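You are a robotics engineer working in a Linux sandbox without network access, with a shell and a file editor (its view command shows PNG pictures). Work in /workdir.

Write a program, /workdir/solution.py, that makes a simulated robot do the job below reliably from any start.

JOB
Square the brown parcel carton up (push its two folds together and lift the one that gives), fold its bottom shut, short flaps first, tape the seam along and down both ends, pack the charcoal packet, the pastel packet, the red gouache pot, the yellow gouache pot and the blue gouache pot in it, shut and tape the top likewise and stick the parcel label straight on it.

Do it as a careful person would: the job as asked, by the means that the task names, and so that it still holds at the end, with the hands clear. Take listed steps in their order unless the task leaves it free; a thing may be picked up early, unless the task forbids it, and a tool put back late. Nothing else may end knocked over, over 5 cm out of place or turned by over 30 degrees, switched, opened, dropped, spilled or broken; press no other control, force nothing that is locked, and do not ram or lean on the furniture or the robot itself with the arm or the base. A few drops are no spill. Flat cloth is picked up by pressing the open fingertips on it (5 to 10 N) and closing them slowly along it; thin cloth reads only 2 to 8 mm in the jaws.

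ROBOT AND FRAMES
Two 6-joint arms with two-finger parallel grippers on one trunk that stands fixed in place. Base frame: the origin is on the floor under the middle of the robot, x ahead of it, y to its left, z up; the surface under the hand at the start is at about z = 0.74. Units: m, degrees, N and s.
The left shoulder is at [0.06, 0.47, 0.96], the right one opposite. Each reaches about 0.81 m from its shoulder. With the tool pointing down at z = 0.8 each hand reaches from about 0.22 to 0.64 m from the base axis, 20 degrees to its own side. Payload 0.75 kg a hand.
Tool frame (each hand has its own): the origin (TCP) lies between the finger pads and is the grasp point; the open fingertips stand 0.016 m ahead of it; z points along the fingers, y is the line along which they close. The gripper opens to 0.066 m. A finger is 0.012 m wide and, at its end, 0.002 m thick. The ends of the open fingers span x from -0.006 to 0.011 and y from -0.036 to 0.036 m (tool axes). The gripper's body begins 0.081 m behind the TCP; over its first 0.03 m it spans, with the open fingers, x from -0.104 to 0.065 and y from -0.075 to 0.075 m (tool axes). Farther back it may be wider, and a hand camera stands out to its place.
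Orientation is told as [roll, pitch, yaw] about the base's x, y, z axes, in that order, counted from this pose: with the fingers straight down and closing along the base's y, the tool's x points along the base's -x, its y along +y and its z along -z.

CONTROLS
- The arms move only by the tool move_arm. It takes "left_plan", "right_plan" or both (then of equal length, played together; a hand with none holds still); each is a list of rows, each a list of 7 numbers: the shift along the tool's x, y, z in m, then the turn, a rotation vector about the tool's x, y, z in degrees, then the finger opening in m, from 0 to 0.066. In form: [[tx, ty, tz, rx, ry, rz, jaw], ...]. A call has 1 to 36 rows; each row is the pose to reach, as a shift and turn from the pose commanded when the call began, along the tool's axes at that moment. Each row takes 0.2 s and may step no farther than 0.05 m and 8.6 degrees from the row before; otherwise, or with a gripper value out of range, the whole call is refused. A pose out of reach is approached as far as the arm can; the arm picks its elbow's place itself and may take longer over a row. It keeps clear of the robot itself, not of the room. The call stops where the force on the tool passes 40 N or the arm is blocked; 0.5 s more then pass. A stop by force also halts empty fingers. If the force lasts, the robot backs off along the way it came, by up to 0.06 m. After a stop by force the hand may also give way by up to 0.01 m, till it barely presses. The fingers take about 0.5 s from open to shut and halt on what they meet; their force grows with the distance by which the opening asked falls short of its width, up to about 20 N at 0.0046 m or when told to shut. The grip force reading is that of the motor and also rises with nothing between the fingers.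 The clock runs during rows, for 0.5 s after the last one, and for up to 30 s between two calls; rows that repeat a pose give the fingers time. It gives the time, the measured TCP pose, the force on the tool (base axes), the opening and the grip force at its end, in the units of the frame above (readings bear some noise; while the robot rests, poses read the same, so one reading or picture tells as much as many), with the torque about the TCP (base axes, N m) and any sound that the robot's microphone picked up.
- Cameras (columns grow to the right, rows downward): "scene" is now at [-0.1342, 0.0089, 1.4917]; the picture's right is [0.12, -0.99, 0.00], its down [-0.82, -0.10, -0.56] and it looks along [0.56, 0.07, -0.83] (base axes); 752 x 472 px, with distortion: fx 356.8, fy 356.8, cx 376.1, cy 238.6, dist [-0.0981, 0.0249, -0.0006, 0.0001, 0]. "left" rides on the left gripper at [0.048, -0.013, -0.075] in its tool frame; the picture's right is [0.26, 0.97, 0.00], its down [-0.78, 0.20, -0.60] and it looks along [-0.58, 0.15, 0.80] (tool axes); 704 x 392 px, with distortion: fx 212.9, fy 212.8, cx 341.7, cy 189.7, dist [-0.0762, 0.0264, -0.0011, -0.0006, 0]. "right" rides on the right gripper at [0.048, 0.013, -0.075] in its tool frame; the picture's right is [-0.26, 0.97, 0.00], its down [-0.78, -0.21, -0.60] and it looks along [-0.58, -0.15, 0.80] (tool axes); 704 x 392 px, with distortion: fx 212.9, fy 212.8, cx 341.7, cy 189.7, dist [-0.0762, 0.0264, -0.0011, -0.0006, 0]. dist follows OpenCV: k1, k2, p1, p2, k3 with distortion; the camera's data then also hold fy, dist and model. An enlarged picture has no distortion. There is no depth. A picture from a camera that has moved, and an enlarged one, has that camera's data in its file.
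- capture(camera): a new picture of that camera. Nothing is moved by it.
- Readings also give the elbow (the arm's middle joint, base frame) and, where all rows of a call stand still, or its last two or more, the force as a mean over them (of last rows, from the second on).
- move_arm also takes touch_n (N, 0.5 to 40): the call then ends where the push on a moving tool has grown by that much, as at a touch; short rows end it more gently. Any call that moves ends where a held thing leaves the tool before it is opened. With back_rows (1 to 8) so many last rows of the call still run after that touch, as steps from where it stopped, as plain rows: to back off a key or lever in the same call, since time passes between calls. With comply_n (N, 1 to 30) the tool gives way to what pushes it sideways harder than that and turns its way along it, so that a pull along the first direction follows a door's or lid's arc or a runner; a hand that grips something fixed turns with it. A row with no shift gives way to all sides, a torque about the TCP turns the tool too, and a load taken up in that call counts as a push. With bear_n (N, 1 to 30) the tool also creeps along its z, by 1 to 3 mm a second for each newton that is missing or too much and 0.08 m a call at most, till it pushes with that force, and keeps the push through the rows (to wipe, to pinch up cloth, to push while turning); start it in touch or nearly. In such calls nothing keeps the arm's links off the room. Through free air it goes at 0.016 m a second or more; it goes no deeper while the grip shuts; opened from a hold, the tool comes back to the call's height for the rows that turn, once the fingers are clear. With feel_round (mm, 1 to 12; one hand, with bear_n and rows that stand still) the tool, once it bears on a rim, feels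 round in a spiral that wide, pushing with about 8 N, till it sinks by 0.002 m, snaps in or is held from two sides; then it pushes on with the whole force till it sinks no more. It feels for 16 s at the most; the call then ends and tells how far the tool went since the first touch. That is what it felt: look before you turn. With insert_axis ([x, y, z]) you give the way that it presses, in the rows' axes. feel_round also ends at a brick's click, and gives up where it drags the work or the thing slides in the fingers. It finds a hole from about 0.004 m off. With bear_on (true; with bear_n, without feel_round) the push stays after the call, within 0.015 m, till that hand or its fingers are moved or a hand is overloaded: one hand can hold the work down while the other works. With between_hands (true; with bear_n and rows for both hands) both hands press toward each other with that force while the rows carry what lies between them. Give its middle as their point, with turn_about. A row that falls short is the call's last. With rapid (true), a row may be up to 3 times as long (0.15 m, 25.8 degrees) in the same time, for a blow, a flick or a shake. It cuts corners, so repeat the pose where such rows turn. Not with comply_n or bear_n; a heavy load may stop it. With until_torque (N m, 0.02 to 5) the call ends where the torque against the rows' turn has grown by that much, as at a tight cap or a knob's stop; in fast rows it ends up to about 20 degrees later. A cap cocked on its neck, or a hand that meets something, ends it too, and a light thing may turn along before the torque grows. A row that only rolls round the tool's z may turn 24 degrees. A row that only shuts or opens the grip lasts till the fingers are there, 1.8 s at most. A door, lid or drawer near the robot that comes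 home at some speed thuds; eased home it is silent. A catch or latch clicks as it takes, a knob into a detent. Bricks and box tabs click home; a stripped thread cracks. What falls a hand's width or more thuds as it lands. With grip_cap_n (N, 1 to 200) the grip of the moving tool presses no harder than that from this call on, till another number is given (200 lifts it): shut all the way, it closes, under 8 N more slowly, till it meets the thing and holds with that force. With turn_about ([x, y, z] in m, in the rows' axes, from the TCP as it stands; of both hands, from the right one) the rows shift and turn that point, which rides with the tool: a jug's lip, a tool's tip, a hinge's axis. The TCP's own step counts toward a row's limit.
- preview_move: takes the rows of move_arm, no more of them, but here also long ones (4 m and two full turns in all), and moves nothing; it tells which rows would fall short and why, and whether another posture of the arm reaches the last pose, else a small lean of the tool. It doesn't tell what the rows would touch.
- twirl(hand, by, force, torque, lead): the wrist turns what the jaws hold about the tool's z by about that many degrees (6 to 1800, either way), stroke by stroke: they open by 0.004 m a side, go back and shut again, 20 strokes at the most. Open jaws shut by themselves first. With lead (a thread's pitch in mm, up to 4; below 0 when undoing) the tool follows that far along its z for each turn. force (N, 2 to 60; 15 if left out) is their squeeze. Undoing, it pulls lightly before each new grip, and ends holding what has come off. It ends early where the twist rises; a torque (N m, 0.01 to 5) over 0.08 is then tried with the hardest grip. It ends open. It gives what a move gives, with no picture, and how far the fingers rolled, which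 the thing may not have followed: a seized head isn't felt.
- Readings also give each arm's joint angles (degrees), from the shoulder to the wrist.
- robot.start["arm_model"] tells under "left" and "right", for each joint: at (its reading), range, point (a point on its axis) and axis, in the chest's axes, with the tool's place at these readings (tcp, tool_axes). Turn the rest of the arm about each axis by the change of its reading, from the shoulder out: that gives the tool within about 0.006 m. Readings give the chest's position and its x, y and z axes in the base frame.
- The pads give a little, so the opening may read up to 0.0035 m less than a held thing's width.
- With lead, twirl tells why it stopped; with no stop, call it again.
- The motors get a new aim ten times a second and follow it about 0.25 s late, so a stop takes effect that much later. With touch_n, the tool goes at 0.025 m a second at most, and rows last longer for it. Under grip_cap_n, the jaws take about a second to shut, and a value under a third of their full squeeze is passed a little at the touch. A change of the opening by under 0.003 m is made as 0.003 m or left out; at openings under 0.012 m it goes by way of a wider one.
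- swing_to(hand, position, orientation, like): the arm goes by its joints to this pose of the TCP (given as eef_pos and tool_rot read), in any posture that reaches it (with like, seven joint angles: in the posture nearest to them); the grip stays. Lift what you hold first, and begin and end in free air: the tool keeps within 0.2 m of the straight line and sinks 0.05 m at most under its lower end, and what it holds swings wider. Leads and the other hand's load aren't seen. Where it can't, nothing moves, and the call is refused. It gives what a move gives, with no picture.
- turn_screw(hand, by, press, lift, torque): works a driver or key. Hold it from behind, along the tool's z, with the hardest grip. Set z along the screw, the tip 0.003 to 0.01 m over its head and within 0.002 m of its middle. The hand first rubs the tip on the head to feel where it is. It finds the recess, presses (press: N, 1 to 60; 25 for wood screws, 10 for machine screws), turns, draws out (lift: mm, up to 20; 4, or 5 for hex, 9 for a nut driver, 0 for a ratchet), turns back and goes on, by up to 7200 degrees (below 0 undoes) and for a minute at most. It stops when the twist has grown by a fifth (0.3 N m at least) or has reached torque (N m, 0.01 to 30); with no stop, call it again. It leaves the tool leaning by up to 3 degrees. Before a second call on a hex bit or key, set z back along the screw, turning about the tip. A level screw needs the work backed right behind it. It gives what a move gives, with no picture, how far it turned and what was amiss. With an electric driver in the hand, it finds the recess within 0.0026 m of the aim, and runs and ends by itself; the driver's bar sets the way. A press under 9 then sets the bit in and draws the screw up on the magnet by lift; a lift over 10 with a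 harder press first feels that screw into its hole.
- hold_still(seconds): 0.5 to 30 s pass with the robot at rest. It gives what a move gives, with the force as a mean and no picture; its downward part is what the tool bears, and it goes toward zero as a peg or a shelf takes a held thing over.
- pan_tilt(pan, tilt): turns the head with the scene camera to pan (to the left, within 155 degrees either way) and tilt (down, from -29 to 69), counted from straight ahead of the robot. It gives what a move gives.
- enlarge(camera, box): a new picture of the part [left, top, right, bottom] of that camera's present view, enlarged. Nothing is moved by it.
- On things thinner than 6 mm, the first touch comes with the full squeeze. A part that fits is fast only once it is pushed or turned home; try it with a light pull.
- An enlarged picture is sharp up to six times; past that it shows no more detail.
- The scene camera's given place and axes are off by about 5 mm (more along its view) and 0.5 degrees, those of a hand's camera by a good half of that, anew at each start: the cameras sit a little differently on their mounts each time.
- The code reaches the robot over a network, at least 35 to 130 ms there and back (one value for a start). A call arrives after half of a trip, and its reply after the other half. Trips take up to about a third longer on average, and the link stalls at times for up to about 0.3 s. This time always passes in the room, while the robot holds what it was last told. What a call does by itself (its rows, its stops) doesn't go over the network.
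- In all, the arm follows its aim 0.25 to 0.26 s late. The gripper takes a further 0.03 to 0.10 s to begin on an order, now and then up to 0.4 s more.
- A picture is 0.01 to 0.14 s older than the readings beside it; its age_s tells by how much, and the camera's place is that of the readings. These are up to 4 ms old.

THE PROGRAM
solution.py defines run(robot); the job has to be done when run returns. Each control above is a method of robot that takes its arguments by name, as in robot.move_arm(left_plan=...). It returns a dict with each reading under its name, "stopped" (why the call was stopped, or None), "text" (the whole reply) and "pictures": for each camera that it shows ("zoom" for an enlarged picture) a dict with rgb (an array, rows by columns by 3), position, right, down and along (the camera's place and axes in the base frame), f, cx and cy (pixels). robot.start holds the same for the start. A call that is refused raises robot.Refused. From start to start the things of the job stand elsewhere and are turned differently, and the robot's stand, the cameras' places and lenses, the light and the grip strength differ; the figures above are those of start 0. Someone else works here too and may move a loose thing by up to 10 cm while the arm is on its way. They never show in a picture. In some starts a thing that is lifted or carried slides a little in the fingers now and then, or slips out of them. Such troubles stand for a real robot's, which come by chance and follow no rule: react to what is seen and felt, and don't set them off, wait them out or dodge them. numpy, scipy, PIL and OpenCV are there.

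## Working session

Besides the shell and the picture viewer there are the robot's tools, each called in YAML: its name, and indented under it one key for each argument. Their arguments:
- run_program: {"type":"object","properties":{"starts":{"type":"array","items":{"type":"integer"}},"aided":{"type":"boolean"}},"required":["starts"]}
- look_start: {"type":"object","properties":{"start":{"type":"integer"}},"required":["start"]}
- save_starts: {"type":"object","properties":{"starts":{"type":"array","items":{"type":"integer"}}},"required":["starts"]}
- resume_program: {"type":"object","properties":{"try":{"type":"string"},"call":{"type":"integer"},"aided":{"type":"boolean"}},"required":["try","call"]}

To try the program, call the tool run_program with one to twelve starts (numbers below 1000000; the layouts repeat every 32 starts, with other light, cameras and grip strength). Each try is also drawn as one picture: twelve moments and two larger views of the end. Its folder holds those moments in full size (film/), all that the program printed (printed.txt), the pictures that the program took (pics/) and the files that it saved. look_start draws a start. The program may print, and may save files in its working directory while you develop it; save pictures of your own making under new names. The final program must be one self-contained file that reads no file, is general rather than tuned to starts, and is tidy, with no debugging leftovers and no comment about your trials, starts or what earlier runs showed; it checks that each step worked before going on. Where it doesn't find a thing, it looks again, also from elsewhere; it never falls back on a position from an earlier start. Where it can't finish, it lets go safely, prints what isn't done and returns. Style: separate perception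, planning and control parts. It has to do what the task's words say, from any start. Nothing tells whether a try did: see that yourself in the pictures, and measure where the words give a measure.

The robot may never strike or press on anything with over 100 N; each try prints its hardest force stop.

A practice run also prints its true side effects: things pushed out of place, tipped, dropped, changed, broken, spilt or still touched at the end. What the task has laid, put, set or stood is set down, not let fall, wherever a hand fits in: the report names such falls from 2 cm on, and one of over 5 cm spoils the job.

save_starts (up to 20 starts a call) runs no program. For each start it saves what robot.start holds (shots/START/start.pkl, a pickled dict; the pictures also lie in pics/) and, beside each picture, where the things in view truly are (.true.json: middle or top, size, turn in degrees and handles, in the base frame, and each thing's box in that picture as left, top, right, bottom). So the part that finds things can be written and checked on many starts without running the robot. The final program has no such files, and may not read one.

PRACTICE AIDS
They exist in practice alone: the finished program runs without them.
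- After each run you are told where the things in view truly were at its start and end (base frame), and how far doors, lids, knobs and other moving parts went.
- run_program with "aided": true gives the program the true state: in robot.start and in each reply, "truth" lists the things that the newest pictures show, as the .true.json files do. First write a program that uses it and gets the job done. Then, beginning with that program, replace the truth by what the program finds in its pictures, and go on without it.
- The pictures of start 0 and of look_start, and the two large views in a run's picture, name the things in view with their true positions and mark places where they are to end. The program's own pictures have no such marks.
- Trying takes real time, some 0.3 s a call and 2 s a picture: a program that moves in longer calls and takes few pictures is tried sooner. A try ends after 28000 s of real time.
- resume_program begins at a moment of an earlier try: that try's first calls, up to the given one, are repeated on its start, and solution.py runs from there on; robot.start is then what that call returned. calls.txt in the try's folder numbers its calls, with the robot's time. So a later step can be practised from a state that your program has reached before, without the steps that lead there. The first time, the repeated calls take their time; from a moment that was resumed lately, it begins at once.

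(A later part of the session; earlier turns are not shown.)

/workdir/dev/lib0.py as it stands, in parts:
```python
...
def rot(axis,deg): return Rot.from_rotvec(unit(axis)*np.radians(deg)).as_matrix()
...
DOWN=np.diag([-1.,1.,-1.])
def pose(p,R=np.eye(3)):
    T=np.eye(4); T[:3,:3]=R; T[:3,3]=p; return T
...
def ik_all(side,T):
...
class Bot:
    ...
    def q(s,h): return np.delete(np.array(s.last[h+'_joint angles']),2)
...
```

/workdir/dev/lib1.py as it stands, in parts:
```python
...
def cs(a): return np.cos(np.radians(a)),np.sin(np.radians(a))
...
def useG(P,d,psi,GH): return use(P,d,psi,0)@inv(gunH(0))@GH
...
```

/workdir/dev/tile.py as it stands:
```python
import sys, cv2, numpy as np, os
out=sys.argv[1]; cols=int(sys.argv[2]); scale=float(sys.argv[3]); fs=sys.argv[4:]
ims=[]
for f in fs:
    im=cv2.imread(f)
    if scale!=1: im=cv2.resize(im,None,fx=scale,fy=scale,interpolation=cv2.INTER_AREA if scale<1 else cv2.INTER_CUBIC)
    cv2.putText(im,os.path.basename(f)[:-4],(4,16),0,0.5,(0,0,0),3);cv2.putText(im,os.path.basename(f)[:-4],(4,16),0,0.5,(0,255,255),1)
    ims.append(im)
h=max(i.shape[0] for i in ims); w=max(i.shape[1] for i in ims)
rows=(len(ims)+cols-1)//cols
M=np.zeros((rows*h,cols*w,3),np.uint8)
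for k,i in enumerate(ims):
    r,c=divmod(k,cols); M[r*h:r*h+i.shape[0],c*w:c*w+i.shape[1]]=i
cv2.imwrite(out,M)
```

```bash
cd /workdir && cat solution.py && wc -l dev/*.py
```

```text
import sys; sys.path.insert(0,'/workdir/dev')
from lib1 import *
def main(b):
    c,u,a=box(b); top=c+.053*Z
    G=pose([.353,-.305,.769],rot(Z,6)); b.mem['gun']=G; T=G@shift(gunH(0),[0,0,.002])
    b.go(left=touch(top-.06*u-.014*Z,Z,aim(u,52),0))
    start(b,'right',[shift(T,.09*Z),T]); b.go(right=T,step=.015,jaw=dict(right=.05)); b.zoom('scene',[330,60,630,320])
    b.go(jaw=dict(right=0),hold=6,grip_cap_n=15); LOAD['right']=(.85,(inv(gunH(42))@[.02,0,0,1])[:3])
    b.go(right=shift(T,.18*Z),step=.012,hold=1); rep(b,'lift')
    b.go(jaw=dict(right=0),hold=5,grip_cap_n=200); GH=[inv(gunfit(b))@b.meas('right')]; print(GH[0][:3,3])
    c,u,a=box(b); top=c+.053*Z
    g=lambda x,z,h:useG(top+x*u+z*Z,-u,h,GH[0])
    b.go(right=shift(b.want['right'],.14*Z))
    start(b,'right',[g(.17,-.03,105),g(.13,0,105),g(0,.01,85),g(-.13,0,40)]); b.go(right=g(.15,-.065,112)); b.zoom('scene',[270,60,570,320]); rep(b,'near')
    GH[0]=inv(gunfit(b))@b.meas('right'); b.mem['GH']=GH[0]
    def run(*seq):
        for tag,w in seq:
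            r=b.go(right=[g(*x) for x in w],step=.008,turn=3,hold=1); rep(b,tag); assert not r['stopped']
    run(('wall',[(.130,-.065,112)]),('up',[(.130,-.03,110),(.130,.0,106)]),('above',[(.131,.02,104),(.118,.02,102)]),('top',[(.112,.006,100),(.02,.006,95)]))
    b.zoom('scene',[320,100,520,260])
    L=b.want['left']; R=aim(unit(u-1.5*a),48); P=top+.055*a+.02*u
    b.go(left=shift(L,.03*Z),step=.008); rep(b,'free'); b.go(left=[shift(L,.06*Z),touch(P+.05*a+.06*Z,Z,R,0)])
    run(('end',[(-.03,.005,85),(-.10,.005,70)]))
    b.go(left=[touch(P+.02*Z,Z,R,0),touch(P-.014*Z,Z,R,0)],step=.015,jaw=dict(left=.04)); b.show('hold',['left'])
    run(('corner',[(-.122,.006,55),(-.135,.008,45),(-.14,0,40)]),('down',[(-.130,-.008,38),(-.130,-.065,38)])); b.cap('scene')
    run(('cut1',[(-.130,-.065,50)]),('cut2',[(-.132,-.07,62)]),('off',[(-.17,-.05,62)]),('away',[(-.17,.05,80),(0,.08,100),(.2,.0,100)]))
    b.zoom('scene',[260,140,480,320])
def run(robot): run_safe(robot,main,(27,82))
   13 dev/dry.py
   17 dev/fit1.py
   27 dev/fit2.py
  152 dev/lib0.py
  158 dev/lib1.py
   19 dev/mont.py
   14 dev/ortho.py
    9 dev/s1.py
   14 dev/tile.py
  423 total
```

```bash
cd /workdir && cat dev/lib0.py dev/lib1.py dev/dry.py dev/last.sh
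```

```text
import numpy as np, pickle, os, time, copy
from scipy.spatial.transform import Rotation as Rot
def unit(v):
    v=np.asarray(v,float); return v/np.linalg.norm(v)
def rot(axis,deg): return Rot.from_rotvec(unit(axis)*np.radians(deg)).as_matrix()
X,Y,Z=np.eye(3)
DOWN=np.diag([-1.,1.,-1.])
def pose(p,R=np.eye(3)):
    T=np.eye(4); T[:3,:3]=R; T[:3,3]=p; return T
def inv(T): return pose(-T[:3,:3].T@T[:3,3],T[:3,:3].T)
def rpy2R(r): return Rot.from_euler('xyz',r,degrees=True).as_matrix()@DOWN
def R2rpy(R): return Rot.from_matrix(R@DOWN).as_euler('xyz',degrees=True)
def rv(R): return np.degrees(Rot.from_matrix(R).as_rotvec())
def axes(z,y=None,x=None):
    z=unit(z)
    if y is not None:
        y=unit(np.asarray(y,float)-z*np.dot(y,z)); x=np.cross(y,z)
    else:
        x=unit(np.asarray(x,float)-z*np.dot(x,z)); y=np.cross(z,x)
    return np.column_stack([x,y,z])
def blend(A,B,s):
    return pose(A[:3,3]*(1-s)+B[:3,3]*s, A[:3,:3]@Rot.from_rotvec(s*Rot.from_matrix(A[:3,:3].T@B[:3,:3]).as_rotvec()).as_matrix())
SH={'left':np.array([.06,.47,.96]),'right':np.array([.06,-.47,.96])}
SG={'left':-1,'right':1}
LO=np.array([-175,-104,2,-175,-105,-175.]); HI=np.array([175,70,178,175,126,175.])
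FWD=np.column_stack([-Z,Y,X])
def fk(side,q,full=False):
    s=SG[side]
    R1=rot(Z,s*q[0]); R2=R1@rot(Y,q[1]); e=SH[side]+R2@[.06,0,.3]
    R3=R2@rot(Y,q[2]-90); w=e+R3@[.3,0,0]; R4=R3@rot(X,s*q[3]); R5=R4@rot(Y,q[4]); R6=R5@rot(X,s*q[5])
    T=pose(w+R6@[.2,0,0],R6@FWD)
    if full: return T,[SH[side],SH[side],e,e,w,w],[s*Z,R1@Y,R1@Y,s*R3@X,R4@Y,s*R5@X]
    return T
def ik_all(side,T):
    s=SG[side]; w=T[:3,3]-.2*T[:3,2]-SH[side]
    a=np.degrees(np.arctan2(w[1],w[0])); r=np.hypot(w[0],w[1]); d=np.hypot(r,w[2]); L=np.hypot(.06,.3)
    c=(L*L+d*d-.09)/(2*L*d)
    if abs(c)>1: return []
    up=np.degrees(np.arctan2(w[2],r)+np.arccos(c)); q2=np.degrees(np.arctan2(.3,.06))-up
    e=L*np.array([np.cos(np.radians(up)),np.sin(np.radians(up))])
    dn=-np.degrees(np.arctan2(w[2]-e[1],r-e[0])); q3=dn-q2+90
    M=(rot(Z,a)@rot(Y,dn)).T@T[:3,:3]@FWD.T
    u,v,t=Rot.from_matrix(M).as_euler('XYX',degrees=True)
    wr=lambda x:(x+180)%360-180
    return [np.array([s*a,q2,q3,s*u,v,s*t]),np.array([s*a,q2,q3,s*wr(u+180),-v,s*wr(t+180)])]
def ik(side,T,like):
    c=[q for q in ik_all(side,T) if (q>=LO).all() and (q<=HI).all()]
    return min(c,key=lambda q:np.abs(q-like).sum()) if c else None
np.set_printoptions(precision=4,suppress=True,linewidth=170)
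class Bot:
    def __init__(s,robot,resume=None):
        import sys; sys.stdout=open('out.txt','w',buffering=1)
        s.r=robot; s.last=robot.start; s.n=0; s.log=[]; s.snap={}; s.mem={}
        if resume:
            import glob
            s.snap=pickle.load(open(glob.glob('/workdir/runs/%03d_*/snap.pkl'%resume[0])[0],'rb')); s.n=resume[1]
            s.cmd,s.jaw,s.mem,s.last=copy.deepcopy(s.snap[s.n]); return
        s.cmd={h:s.meas(h) for h in SH}; s.jaw={h:min(.066,s.last[h+'_grip_width']) for h in SH}
    def meas(s,h): return pose(s.last[h+'_eef_pos'],rpy2R(s.last[h+'_tool_rot']))
    def q(s,h): return np.delete(np.array(s.last[h+'_joint angles']),2)
    def call(s,name,**kw):
        s.keep(); t=time.time(); r=getattr(s.r,name)(**kw); s.n+=1
        if 'left_eef_pos' in r: s.last=r
        s.log.append((name,kw,{k:v for k,v in r.items() if k!='pictures'},{h:s.cmd[h].copy() for h in SH},time.time()-t))
        return r
    def keep(s): s.snap[s.n]=copy.deepcopy((s.cmd,s.jaw,s.mem,{k:v for k,v in s.last.items() if k!='pictures'}))
    def save(s):
        s.keep(); pickle.dump(s.snap,open('snap.pkl','wb'))
        pickle.dump(s.log,open('log.pkl','wb'))
        pickle.dump(dict(cmd=s.cmd,jaw=s.jaw,n=s.n,mem=getattr(s,'mem',None)),open('state.pkl','wb'))
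    def load(s,run):
        d=pickle.load(open('/workdir/runs/%s/state.pkl'%run,'rb')); s.cmd=d['cmd']; s.jaw=d['jaw']; s.mem=d['mem']
    def show(s,tag,hs=('left','right')):
        for h in hs:
            M=s.meas(h); C=s.cmd[h]; L=s.last
            print(f"[{s.n}] t={L['t']} {tag} {h[0]} p={M[:3,3]} e={np.round((M[:3,3]-C[:3,3])*1e3,1)} er={np.round(rv(M[:3,:3]@C[:3,:3].T),1)} F={L[h+'_wrist_force']} w={L[h+'_grip_width']} g={L[h+'_grip_force']} q={s.q(h).round(0)}", 'S' if L['stopped'] else '')
    def swing(s,h,T,like=None):
        q=ik(h,T,s.q(h) if like is None else like)
        r=s.call('swing_to',hand=h,position=T[:3,3].tolist(),orientation=R2rpy(T[:3,:3]).tolist(),like=np.insert(q,2,0).tolist())
        s.cmd[h]=T.copy(); return r
    def go(s,left=None,right=None,step=.025,turn=6,jaw=None,hold=0,**kw):
        """waypoint lists (equal length) of commanded poses"""
        W={h:([v] if isinstance(v,np.ndarray) else list(v)) for h,v in (('left',left),('right',right)) if v is not None}
        for h,j in (jaw or {}).items():
            s.jaw[h]=j
            if h not in W: W[h]=[s.cmd[h]]*(max([len(v) for v in W.values()] or [1]))
        P={h:[] for h in W}; cur={h:s.cmd[h] for h in W}
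        for k in range(len(next(iter(W.values())))):
            n=1
            for h in W:
                D=inv(cur[h])@W[h][k]
                n=max(n,int(np.ceil(np.linalg.norm(D[:3,3])/step-1e-6)),int(np.ceil(np.linalg.norm(rv(D[:3,:3]))/turn-1e-6)))
            for h in W:
                P[h]+=[blend(cur[h],W[h][k],(i+1)/n) for i in range(n)]; cur[h]=W[h][k]
        for h in W: P[h]+=[P[h][-1]]*hold
        N=len(next(iter(P.values()))); parts=int(np.ceil(N/36)); sz=int(np.ceil(N/parts))
        for a in range(0,N,sz):
            args={}
            for h in W:
                I=inv(s.cmd[h]); rows=[]
                for T in P[h][a:a+sz]:
                    D=I@T; rows.append([*map(float,D[:3,3]),*map(float,rv(D[:3,:3])),float(s.jaw[h])])
                args[h+'_plan']=rows
            r=s.call('move_arm',**args,**kw)
            for h in W: s.cmd[h]=P[h][a:a+sz][-1]
            if r['stopped']:
                print('STOP',r['stopped'][:110])
                for h in W: s.cmd[h]=s.meas(h)
                break
        return r
    def grip(s,h,w,**kw): return s.go(jaw={h:w},hold=3,**kw)
    def cap(s,c): return s.call('capture',camera=c)
    def zoom(s,c,b): return s.call('enlarge',camera=c,box=[int(v) for v in b])
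    def truth(s,r=None): return {t['name'].replace('brown parcel ',''):t for t in (r or s.last).get('truth',[])}
def shift(T,d): 
    T=T.copy(); T[:3,3]+=d; return T
def project(c,P):
    P=np.atleast_2d(P)-c['position']; z=P@c['along']; x=P@c['right']/z; y=P@c['down']/z
    if 'dist' in c:
        k1,k2,p1,p2,k3=c['dist']; r=x*x+y*y; g=1+k1*r+k2*r*r+k3*r**3
        x,y=x*g+2*p1*x*y+p2*(r+2*x*x),y*g+p1*(r+2*y*y)+2*p2*x*y
    return np.column_stack([c['f']*x+c['cx'],c.get('fy',c['f'])*y+c['cy']])
def rays(c,uv):
    import cv2
    uv=np.atleast_2d(np.asarray(uv,float)); K=np.array([[c['f'],0,c['cx']],[0,c.get('fy',c['f']),c['cy']],[0,0,1]])
    n=cv2.undistortPointsIter(uv.reshape(-1,1,2),K,np.asarray(c.get('dist',np.zeros(5)),float),None,None,(3,40,1e-8)).reshape(-1,2)
    return n[:,:1]*c['right']+n[:,1:]*c['down']+c['along']
def onz(c,uv,z):
    d=rays(c,uv); return c['position']+d*((z-c['position'][2])/d[:,2:])
def loadcam(path):
    import json,cv2
    c={k:(np.array(v) if isinstance(v,list) else v) for k,v in json.load(open(path+'.json')).items()}
    c['rgb']=cv2.imread(path+'.png')[:,:,::-1].copy(); return c
def tr(b,r=None,keys=None):
    T=b.truth(r); o=[]
    for n,t in T.items():
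        n=n.replace('carton ','')
        if keys and not any(k in n for k in keys): continue
        if 'now' in t: o.append('%s=%d'%(''.join(w[0] for w in n.split()),t['now']))
        elif n in('carton','red tape gun','parcel label'): o.append('%s %s y%d t%d'%(n,t['centre'],t['yaw'],t['tilt']))
    print('   T:',' '.join(sorted(o)))
def settle(b,n=2,**goal):
    for i in range(n):
        W={}
        for h,G in goal.items():
            M=b.meas(h); C=b.cmd[h]
            W[h]=pose(C[:3,3]+G[:3,3]-M[:3,3],G[:3,:3]@M[:3,:3].T@C[:3,:3])
        b.go(**W)
def at(P,R,ahead=.016,off=(0,0)): return pose(np.asarray(P)-R@[off[0],off[1],ahead],R)
def aim(d,elev,flip=False):
    z=unit(d)*np.cos(np.radians(elev))-Z*np.sin(np.radians(elev)); y=np.cross(Z,d)
    return axes(z,y=-y if flip else y)
from lib0 import *
import lib0
LOAD={'left':(0,np.zeros(3)),'right':(0,np.zeros(3))}
def levers(h,q):
    T,P,A=fk(h,q,True); e,w=P[2],P[4]; t=T[:3,3]; A=np.array(A); P=np.array(P)
    m=lambda p:-np.cross(A,p-P)[:,2]
    return .8*m(.5*(P[0]+e))*[1,1,0,0,0,0]+.7*m(.5*(e+w))*[1,1,1,0,0,0]+m(w+.45*(t-w))+LOAD[h][0]*m(t+T[:3,:3]@LOAD[h][1])
def jac(h,q):
    T,P,A=fk(h,q,True); return np.array([np.r_[np.cross(a,T[:3,3]-p),a] for p,a in zip(P,A)]).T
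def play(h,q):
    g=levers(h,q)
    return g*[0,-1.56,-.57,-4.76,-2.75,0]+[0,-.13,-.15,0,0,0], np.array([.17,.64,.18,.17,.25,.17])+abs(g)*[0,.46,.61,0,0,0]
class Bot(lib0.Bot):
    def __init__(s,robot,resume=None):
        super().__init__(robot,resume)
        if not resume:
            s.mem['want']={h:s.meas(h) for h in SH}; s.mem['lean']={h:np.zeros(6) for h in SH}; s.mem['qw']={h:s.q(h) for h in SH}; s.mem['trim']={h:np.zeros(6) for h in SH}
        s.want,s.lean,s.qw,s.trim=(s.mem[k] for k in('want','lean','qw','trim')); LOAD.update(s.mem.get('load',{})); s.mem['load']=LOAD
    def show(s,tag,hs=('left','right')):
        for h in hs:
            M=s.meas(h); C=s.want[h]; L=s.last
            print(f"[{s.n}] {tag} {h[0]} p={M[:3,3].round(3)} e={np.round((M[:3,3]-C[:3,3])*1e3).astype(int)} r={np.round(rv(M[:3,:3]@C[:3,:3].T)).astype(int)} F={np.round(L[h+'_wrist_force']).astype(int)} w={L[h+'_grip_width']*1e3:.1f} g={L[h+'_grip_force']:.0f} q={s.q(h).round().astype(int)}", 'S' if L['stopped'] else '')
    def resync(s,h):
        s.cmd[h]=s.meas(h); s.want[h]=s.meas(h); q=ik(h,s.meas(h),s.q(h)); s.qw[h]=s.q(h) if q is None else q; s.lean[h]=np.zeros(6)
    def swing(s,h,T,like=None):
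        q=ik(h,T,s.q(h) if like is None else like); assert q is not None,('no ik',h,T)
        ln=np.clip((q-s.q(h))/3,-1,1); sag,bb=play(h,q); qc=q+sag+bb*ln+s.trim[h]; C=fk(h,qc)
        r=s.call('swing_to',hand=h,position=C[:3,3].tolist(),orientation=R2rpy(C[:3,:3]).tolist(),like=np.insert(qc,2,0).tolist())
        s.cmd[h]=C; s.want[h]=T.copy(); s.qw[h]=q; s.lean[h]=ln
        if r['stopped']: print('STOP',r['stopped'][:110]); s.resync(h)
        return r
    def go(s,left=None,right=None,step=.025,turn=5.5,jaw=None,hold=0,**kw):
        W={h:([v] if isinstance(v,np.ndarray) else list(v)) for h,v in (('left',left),('right',right)) if v is not None}
        n0=max([len(v) for v in W.values()] or [1])
        for h,j in (jaw or {}).items():
            s.jaw[h]=j
            if h not in W: W[h]=[s.want[h]]*n0
        P={h:[] for h in W}; cur={h:s.want[h] for h in W}
        for k in range(n0):
            n=1
            for h in W:
                D=inv(cur[h])@W[h][k]
                n=max(n,int(np.ceil(np.linalg.norm(D[:3,3])/step-1e-6)),int(np.ceil(np.linalg.norm(rv(D[:3,:3]))/turn-1e-6)))
            for h in W:
                P[h]+=[blend(cur[h],W[h][k],(i+1)/n) for i in range(n)]; cur[h]=W[h][k]
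        S={}
        for h in W:
            q,ln,S[h]=s.qw[h],s.lean[h],[]
            for T in P[h]+[P[h][-1]]*hold:
                qn=ik(h,T,q); assert qn is not None,('no ik',h,T,ik_all(h,T))
                if abs(qn-q).max()>30: print('JUMP',h,q,qn)
                ln=np.clip(ln+(qn-q)/.12,-1,1); q=qn; sag,bb=play(h,q)
                S[h].append((T,q,ln,fk(h,q+sag+bb*ln+s.trim[h])))
        N=len(next(iter(S.values()))); parts=int(np.ceil(N/36)); sz=int(np.ceil(N/parts))
        for a in range(0,N,sz):
            args={}
            for h in W:
                I=inv(s.cmd[h]); rows=[]
                for st in S[h][a:a+sz]:
                    D=I@st[3]; rows.append([*map(float,D[:3,3]),*map(float,rv(D[:3,:3])),float(s.jaw[h])])
                args[h+'_plan']=rows
            r=s.call('move_arm',**args,**kw)
            for h in W: s.want[h],s.qw[h],s.lean[h],s.cmd[h]=S[h][a:a+sz][-1]
            if r['stopped']:
                print('STOP',r['stopped'][:150])
                for h in W: s.resync(h)
                break
        return r
    def fix(s,*hs):
        """take the remaining error as a load and trim it out"""
        for h in hs:
            q=ik(h,s.meas(h),s.qw[h]); s.trim[h]=s.trim[h]+(s.qw[h]-q)
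        return s.go(**{h:s.want[h] for h in hs})
def tip(P,R):
    """pose whose fingertips' middle is at P"""
    return pose(np.asarray(P)-R@[.0025,0,.016],R)
def run_safe(robot,f,resume=None):
    import traceback
    b=Bot(robot,resume)
    try: f(b)
    except Exception: print(traceback.format_exc()[-900:])
    finally: b.save()
def gunH(beta): return pose([-.044,-.0155,-.006],rot(Y,-beta)@DOWN@rot(Z,180))
def use(P,d,psi,beta=40):
    a=np.cross(Z,d); h=np.cos(np.radians(psi))*d+np.sin(np.radians(psi))*Z; R=np.column_stack([-h,np.cross(a,-h),a])
    return pose(np.array(P)-R@[.1415,-.0505,0],R)@gunH(beta)
def gt(b,beta=40):
    t=b.truth().get('red tape gun')
    if t is None: return
    P=b.meas('right')@inv(gunH(beta))
    print('   gun t%d'%(t['tilt']),'err c',((np.array(t['centre'])-P[:3,3])*1e3).round(),'h',((np.array(t['handles'][0])-(P@[-.094,-.016,0,1])[:3])*1e3).round())
def vee(d,elev,side=1):
    """tool along d pitched down by elev, jaws closing in the vertical plane; side=+1: tool +y is the upper finger"""
    z=unit(d)*np.cos(np.radians(elev))-Z*np.sin(np.radians(elev)); return axes(z,y=side*(Z+1e-3*unit(d)))
def pt(P,R,loc): return pose(np.asarray(P)-R@np.asarray(loc,float),R)
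def cs(a): return np.cos(np.radians(a)),np.sin(np.radians(a))
def check(h,Ts,like=None):
    """joint paths for each ik branch at the first pose"""
    out=[]
    for q in ik_all(h,Ts[0]):
        if not((q>=LO).all() and (q<=HI).all()): continue
        Q=[q]
        for A,B in zip(Ts[:-1],Ts[1:]):
            for s in np.linspace(0,1,6)[1:]:
                n=ik(h,blend(A,B,s),Q[-1]) if Q[-1] is not None else None
                Q.append(n)
        if any(x is None for x in Q): out.append((1e3,q,None)); continue
        Q=np.array(Q); out.append((abs(np.diff(Q,axis=0)).max() if len(Q)>1 else 0,q,Q))
    return sorted(out,key=lambda o:o[0])
def wallhand(F,sgn,tilt,pre,half=.124,da=0.,flip=False,ax=0):
    """two fingertips on the wall at sgn*half along frame axis ax; closing along frame z; tilt>0: hand comes from +(other axis)"""
    n=sgn*F[:3,ax]; v=F[:3,1-ax]; c,s=cs(tilt); z=-(c*n+s*v); x=-(c*v-s*n)
    R=axes(z,x=-x if flip else x)
    return tip(F[:3,3]+n*(half-pre+.0085*abs(s))+da*F[:3,2],R)
def start(b,h,Ts,pre=None):
    """swing to the first pose in the wrist branch that suits the whole path"""
    c=check(h,Ts); assert c and c[0][0]<25,(h,[(x[0],x[1]) for x in c])
    good=[x for x in c if x[0]<max(12,c[0][0]+3)]; q=min(good,key=lambda x:abs(x[1]-b.q(h)).sum())[1]
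    return b.swing(h,Ts[0],like=q)
def mv(b,W,**k): return b.go(left=[w[0] for w in W],right=[w[1] for w in W],**k)
def start2(b,W):
    start(b,'left',[w[0] for w in W]); start(b,'right',[w[1] for w in W])
K=['wall','carton']
def frame(yaw,r):
    u=np.array([*cs(yaw),0]); a=np.cross(Z,u); c,s=cs(r); return u,c*a-s*Z,c*Z+s*a
def grab(c,u,a,w,e,dw,bend=0,back=0,depth=.062):
    """pinch both short bottom flaps, bent outward by bend"""
    o=[]
    for s in(-1,1):
        f=-cs(bend)[0]*a+cs(bend)[1]*s*u; z=-cs(e)[0]*f-cs(e)[1]*w
        o.append(pose(c-.047*a+s*.122*u+depth*f+dw*w-back*z,axes(z,y=np.cross(w,-f))))
    return o
def box(b):
    T=b.truth(); l,r=(np.array(T['carton %s wall'%s]['centre']) for s in('left','right')); u=unit((r-l)*[1,1,0])
    return (l+r)/2,u,np.cross(Z,u)
def yawof(u): return np.degrees(np.arctan2(u[1],u[0]))
KF=['wall','carton','flap']
def touch(P,n,R,jaw):
    """fingertips' middle over P, nearest fingertip corner on the plane (P, outward normal n)"""
    C=np.array([[x,y,0] for x in(-.0085,.0085) for y in(-jaw/2-.003,jaw/2+.003)])@R.T
    return tip(P-n*(C@n).min(),R)
def onflap(H,d,phi,r,R,jaw,deep=0):
    c,s=cs(phi); n=s*Z-c*d; return touch(H+r*(s*d+c*Z)+(.002-deep)*n,n,R,jaw)
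def gunfit(b):
    t=b.truth()['red tape gun']; M=b.meas('right'); G=M@inv(gunH(42)); c=np.array(t['centre']); h=np.array(t['handles'][0])
    R=Rot.align_vectors([h-c,G[:3,1]],[[-.094,-.016,0],Y],weights=[np.inf,1])[0].as_matrix()
    return pose(c,R)
def roller(b): return (gunfit(b)@[.1415,-.0505,0,1])[:3]
def useG(P,d,psi,GH): return use(P,d,psi,0)@inv(gunH(0))@GH
def box(b):
    T=b.truth(); t=T['carton']; u=np.array([*cs(t['yaw']),0]); f=np.array(t['centre'])
    if 'carton back wall' in T: c=(f+T['carton back wall']['centre'])/2
    else: c=np.r_[T['carton inside top']['centre'][:2],f[2]]
    u=u if u[0]-u[1]>0 else -u
    return c,u,np.cross(Z,u)
def rep(b,tag):
    b.show(tag,['right']); cc,uu,aa=box(b); r=roller(b)-cc-.053*Z; G=inv(gunfit(b))@b.meas('right'); T=b.truth()
    print('    roller',(np.array([r@uu,r@aa,r[2]])*1e3).round(),'beta',np.degrees(np.arctan2(G[0,2],-G[2,2])).round(1),'box',cc.round(3),round(yawof(uu)),[round(t['now']) for n,t in T.items() if 'flap' in n and ('front' in n or 'back' in n)])
import sys,os; sys.path.insert(0,'/workdir/dev'); sys.path.insert(0,'/workdir'); os.makedirs('/tmp/dry',exist_ok=True); os.chdir('/tmp/dry')
import lib0,lib1,numpy as np,pickle
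def call(s,name,**kw):
    s.n+=1; s.last=dict(s.last,stopped=None); return s.last
lib0.Bot.call=call; lib0.Bot.save=lambda s:None; lib1.Bot.meas=lambda s,h:s.want[h] if hasattr(s,'want') else lib0.Bot.meas(s,h)
lib1.Bot.q=lambda s,h:s.qw[h] if hasattr(s,'qw') else lib0.Bot.q(s,h)
lib1.gunfit=lambda b:b.meas("right")@lib1.inv(lib1.gunH(42)); lib1.rep=lambda b,t:b.show(t,["right"])
class R: start=pickle.load(open('/workdir/shots/3/start.pkl','rb'))
import solution; solution.run(R()); sys.stdout=sys.__stdout__
import re
for l in open('out.txt'):
    if l.startswith('   T:') or l.startswith('    '+'roller'): continue
    print(re.sub(r' e=.*q=',' q=',l.rstrip())[:200])
#!/bin/bash
# usage: last.sh [cols scale]  -> prints out.txt of newest run, tiles its pictures into dev/a.png
cd /workdir; R=$(ls -d runs/[0-9]* | sort -t/ -k2 -n | tail -1); echo $R; cut -c1-${W:-175} $R/out.txt | grep -E "${G:-.}"; tail -5 $R/printed.txt 2>/dev/null
F=$(ls $R/pics/*.png | grep -v '/000_' | grep -E "${PIC:-.}"); [ -n "$F" ] && python3 dev/tile.py dev/a.png ${1:-3} ${2:-0.66} $F
```

resume_program:
  try: "027_start3"
  call: 82
  aided: true

```text
start 3: the program ran to its end; ended at 214 s after 8 calls; force stops 0; side effects: wj carton back bottom is still touched; wj carton front bottom is still touched; wj gun is still touched; picture: runs/039_start3/film.png
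truly, at the start (base frame, m): brown parcel carton middle [0.348, 0.133, 0.742], turned -85.0 degrees; charcoal packet middle [0.249, 0.374, 0.76], turned 102.0 degrees; brown parcel carton inside top [0.303, 0.129, 0.828], turned -85.0 degrees; pastel packet middle [0.332, 0.392, 0.759], turned 102.0 degrees; red gouache pot middle [0.484, 0.471, 0.774], turned 102.0 degrees; yellow gouache pot middle [0.503, 0.383, 0.774], turned 102.0 degrees; blue gouache pot middle [0.42, 0.411, 0.774], turned 102.0 degrees; parcel label middle [0.424, -0.48, 0.815], turned -74.0 degrees; label feeder middle [0.449, -0.473, 0.777], turned -74.0 degrees; red tape gun middle [0.353, -0.305, 0.769], turned 6.0 degrees; parcel goods board middle [0.371, 0.4, 0.744], turned 102.0 degrees; brown parcel carton left top flap middle [0.434, 0.176, 0.749], turned to 0.0 degrees (shut 90.0, open 0.0); carton leaflet middle [0.718, -0.321, 0.873], turned -86.0 degrees; small canvas middle [0.63, 0.72, 0.869], turned -3.0 degrees; brown parcel carton left wall middle [0.345, 0.168, 0.749], turned to 2.0 degrees (shut 90.0, open 0.0); brown parcel carton front top flap middle [0.441, 0.141, 0.742], turned to 0.0 degrees (shut 90.0, open 0.0)
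truly, at the end (base frame, m): brown parcel carton middle [0.304, -0.112, 0.876], turned -37.0 degrees; charcoal packet middle [0.249, 0.374, 0.76], turned 102.0 degrees; brown parcel carton inside top [0.356, -0.043, 0.921], turned -37.0 degrees; pastel packet middle [0.332, 0.392, 0.759], turned 102.0 degrees; red gouache pot middle [0.484, 0.471, 0.774], turned 102.0 degrees; yellow gouache pot middle [0.503, 0.383, 0.774], turned 102.0 degrees; blue gouache pot middle [0.42, 0.411, 0.774], turned 102.0 degrees; parcel label middle [0.424, -0.48, 0.815], turned -74.0 degrees; brown parcel carton left bottom flap middle [0.291, 0.008, 0.919], turned to 95.5 degrees (shut 90.0, open 0.0); brown parcel carton back bottom flap middle [0.377, -0.004, 0.927], turned to 89.4 degrees (shut 90.0, open 0.0); red tape gun middle [0.349, -0.305, 1.053], turned 7.0 degrees; brown parcel carton front bottom flap middle [0.33, -0.078, 0.927], turned to 89.8 degrees (shut 90.0, open 0.0); brown parcel carton left wall middle [0.256, 0.032, 0.876], turned to 92.1 degrees (shut 90.0, open 0.0); brown parcel carton back wall middle [0.403, 0.03, 0.876], turned to 87.9 degrees (shut 90.0, open 0.0); brown parcel carton right bottom flap middle [0.415, -0.09, 0.919], turned to 95.7 degrees (shut 90.0, open 0.0); brown parcel carton left top flap middle [0.256, 0.032, 0.786], turned to -0.0 degrees (shut 90.0, open 0.0)
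truly, parts that move: brown parcel carton left top flap turns from 90 (shut) to 0 (open) degrees: 0 at the start, 0 to 0 on the way, -0 at the end; brown parcel carton left wall turns from 90 (shut) to 0 (open) degrees: 2 at the start, 2 to 92.1 on the way, 92.1 at the end; brown parcel carton front top flap turns from 90 (shut) to 0 (open) degrees: 0 at the start, 0 to 6.6 on the way, 6.6 at the end; brown parcel carton left bottom flap turns from 90 (shut) to 0 (open) degrees: 95.5 at the start, 95.5 to 95.5 on the way, 95.5 at the end; brown parcel carton front bottom flap turns from 90 (shut) to 0 (open) degrees: 90 at the start, 89.7 to 90 on the way, 89.8 at the end; brown parcel carton back bottom flap turns from 90 (shut) to 0 (open) degrees: 89.1 at the start, 89.1 to 89.4 on the way, 89.4 at the end; brown parcel carton right bottom flap turns from 90 (shut) to 0 (open) degrees: 95.7 at the start, 95.7 to 95.7 on the way, 95.7 at the end; brown parcel carton back wall turns from 90 (shut) to 0 (open) degrees: 88.1 at the start, 87.9 to 88.1 on the way, 87.9 at the end
```

```bash
cd /workdir && PIC=zoom W=260 dev/last.sh
```

```text
runs/039_start3
[88] lift r p=[ 0.311 -0.326  0.945] e=[ 0 -1  0] r=[0 0 0] F=[  2   0 -12] w=22.0 g=13 q=[  30   -8  122    0   66 -156] 
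    roller [ 257. -188. -123.] beta 50.0 box [ 0.354 -0.04   0.876] -37 [89, 90, 6]
[-0.0499 -0.0147 -0.0107]
Traceback (most recent call last):
  File "/workdir/dev/lib1.py", line 80, in run_safe
    try: f(b)
         ~^^^
  File "solution.py", line 14, in main
    start(b,'right',[g(.17,-.03,105),g(.13,0,105),g(0,.01,85),g(-.13,0,40)]); b.go(right=g(.15,-.065,112)); b.zoom('scene',[270,60,570,320]); rep(b,'near')
    ~~~~~^^^^^^^^^^^^^^^^^^^^^^^^^^^^^^^^^^^^^^^^^^^^^^^^^^^^^^^^^^^^^^^^^^^
  File "/workdir/dev/lib1.py", line 117, in start
    c=check(h,Ts); assert c and c[0][0]<25,(h,[(x[0],x[1]) for x in c])
                          ^^^^^^^^^^^^^^^^
AssertionError: ('right', [(np.float64(27.20486739269387), array([ 18.9108,  25.6377,  61.116 ,  35.0521,  67.6302, -34.539 ])), (np.float64(172.20364277435743), array([  18.9108,   25.6377,   61.116 , -144.9479,  -67.6302,  145.461 ]))])
```

```bash
cd /workdir && cat > /tmp/t1.py <<'E'
import sys; sys.path.insert(0,'/workdir/dev')
from lib1 import *
GH=pose([-.0499,-.0147,-.0107],rot(Y,-50)@DOWN@rot(Z,180))
for c,yaw in [((.354,-.04),-37),((.33,-.05),-30)]:
  u=np.array([*cs(yaw),0]); top=np.r_[c,.929]
  print(c,yaw)
  for x,z,hs in [(.13,-.065,(112,120,130)),(.12,.01,(90,100,110)),(.0,.01,(50,70,85,100)),(-.12,.01,(10,20,30,40,55,70)),(-.13,-.065,(0,15,30,38,50,62))]:
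    for h in hs:
        T=useG(top+x*u+z*Z,-u,h,GH); print(x,z,h,T[:3,3].round(2),[q.round().astype(int) for q in ik_all('right',T)][:1])
E
python3 /tmp/t1.py
```

```text
(0.354, -0.04) -37
0.13 -0.065 112 [ 0.55 -0.17  1.03] [array([ 19,  26,  70,  42,  63, -38])]
0.13 -0.065 120 [ 0.57 -0.19  1.01] [array([ 15,  32,  65,  48,  69, -39])]
0.13 -0.065 130 [ 0.58 -0.2   0.99] [array([ 12,  40,  58,  55,  76, -38])]
0.12 0.01 90 [ 0.48 -0.13  1.13] [array([ 35,  13,  68,  13,  61, -21])]
0.12 0.01 100 [ 0.51 -0.14  1.12] [array([ 28,  18,  64,  26,  66, -25])]
0.12 0.01 110 [ 0.54 -0.16  1.11] [array([ 21,  24,  59,  36,  72, -28])]
0.0 0.01 50 [0.28 0.03 1.11] [array([ 81,  20,  70, -51,  71,  22])]
0.0 0.01 70 [ 0.34 -0.01  1.13] [array([ 68,  12,  72, -28,  62,  13])]
0.0 0.01 85 [ 0.38 -0.04  1.13] [array([56,  9, 74, -7, 58,  2])]
0.0 0.01 100 [ 0.42 -0.07  1.12] [array([ 43,  10,  75,  17,  57, -11])]
-0.12 0.01 10 [0.12 0.15 1.01] []
-0.12 0.01 20 [0.13 0.14 1.04] []
-0.12 0.01 30 [0.15 0.13 1.07] []
-0.12 0.01 40 [0.17 0.12 1.09] [array([ 97,  50,  25, -61,  94,  13])]
-0.12 0.01 55 [0.2  0.09 1.12] [array([ 91,  34,  43, -48,  85,  21])]
-0.12 0.01 70 [0.24 0.06 1.13] [array([ 83,  22,  56, -35,  74,  24])]
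-0.13 -0.065 0 [0.1  0.16 0.9 ] []
-0.13 -0.065 15 [0.12 0.15 0.95] []
-0.13 -0.065 30 [0.14 0.14 0.99] [array([100,  62,  25, -68,  94,  18])]
-0.13 -0.065 38 [0.15 0.12 1.01] [array([ 98,  51,  39, -62,  89,  26])]
-0.13 -0.065 50 [0.18 0.1  1.03] [array([ 94,  38,  53, -54,  80,  32])]
-0.13 -0.065 62 [0.21 0.08 1.05] [array([ 88,  28,  65, -45,  70,  34])]
(0.33, -0.05) -30
0.13 -0.065 112 [ 0.54 -0.16  1.03] [array([ 20,  29,  66,  43,  68, -42])]
0.13 -0.065 120 [ 0.56 -0.17  1.01] [array([ 17,  36,  59,  48,  75, -41])]
0.13 -0.065 130 [ 0.58 -0.18  0.99] [array([ 13,  45,  49,  54,  83, -38])]
0.12 0.01 90 [ 0.47 -0.12  1.13] [array([ 35,  13,  69,  18,  62, -28])]
0.12 0.01 100 [ 0.5  -0.13  1.12] [array([ 28,  19,  62,  29,  70, -31])]
0.12 0.01 110 [ 0.53 -0.15  1.11] [array([ 22,  26,  55,  38,  77, -32])]
0.0 0.01 50 [0.25 0.01 1.11] [array([ 84,  11,  82, -52,  65,  22])]
0.0 0.01 70 [ 0.31 -0.02  1.13] [array([ 69,   5,  81, -25,  57,   8])]
0.0 0.01 85 [ 0.35 -0.05  1.13] [array([56,  5, 79, -1, 56, -6])]
0.0 0.01 100 [ 0.39 -0.07  1.12] [array([ 43,   8,  78,  22,  59, -19])]
-0.12 0.01 10 [0.07 0.11 1.01] [array([108,  54,  46, -81,  96,  18])]
-0.12 0.01 20 [0.09 0.1  1.04] [array([107,  47,  49, -74,  93,  20])]
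-0.12 0.01 30 [0.1  0.09 1.07] [array([105,  39,  53, -67,  90,  23])]
-0.12 0.01 40 [0.12 0.08 1.09] [array([102,  32,  57, -60,  85,  25])]
-0.12 0.01 55 [0.16 0.06 1.12] [array([ 95,  21,  64, -48,  77,  26])]
-0.12 0.01 70 [0.2  0.04 1.13] [array([ 85,  12,  71, -34,  68,  23])]
-0.13 -0.065 0 [0.06 0.12 0.9 ] [array([110,  73,  35, -87,  99,  18])]
-0.13 -0.065 15 [0.07 0.11 0.95] [array([108,  58,  48, -77,  94,  27])]
-0.13 -0.065 30 [0.09 0.1  0.99] [array([105,  44,  59, -68,  86,  33])]
-0.13 -0.065 38 [0.11 0.09 1.01] [array([103,  37,  65, -63,  81,  35])]
-0.13 -0.065 50 [0.14 0.07 1.03] [array([ 98,  27,  73, -55,  73,  37])]
-0.13 -0.065 62 [0.17 0.05 1.05] [array([ 92,  18,  80, -46,  64,  36])]
```

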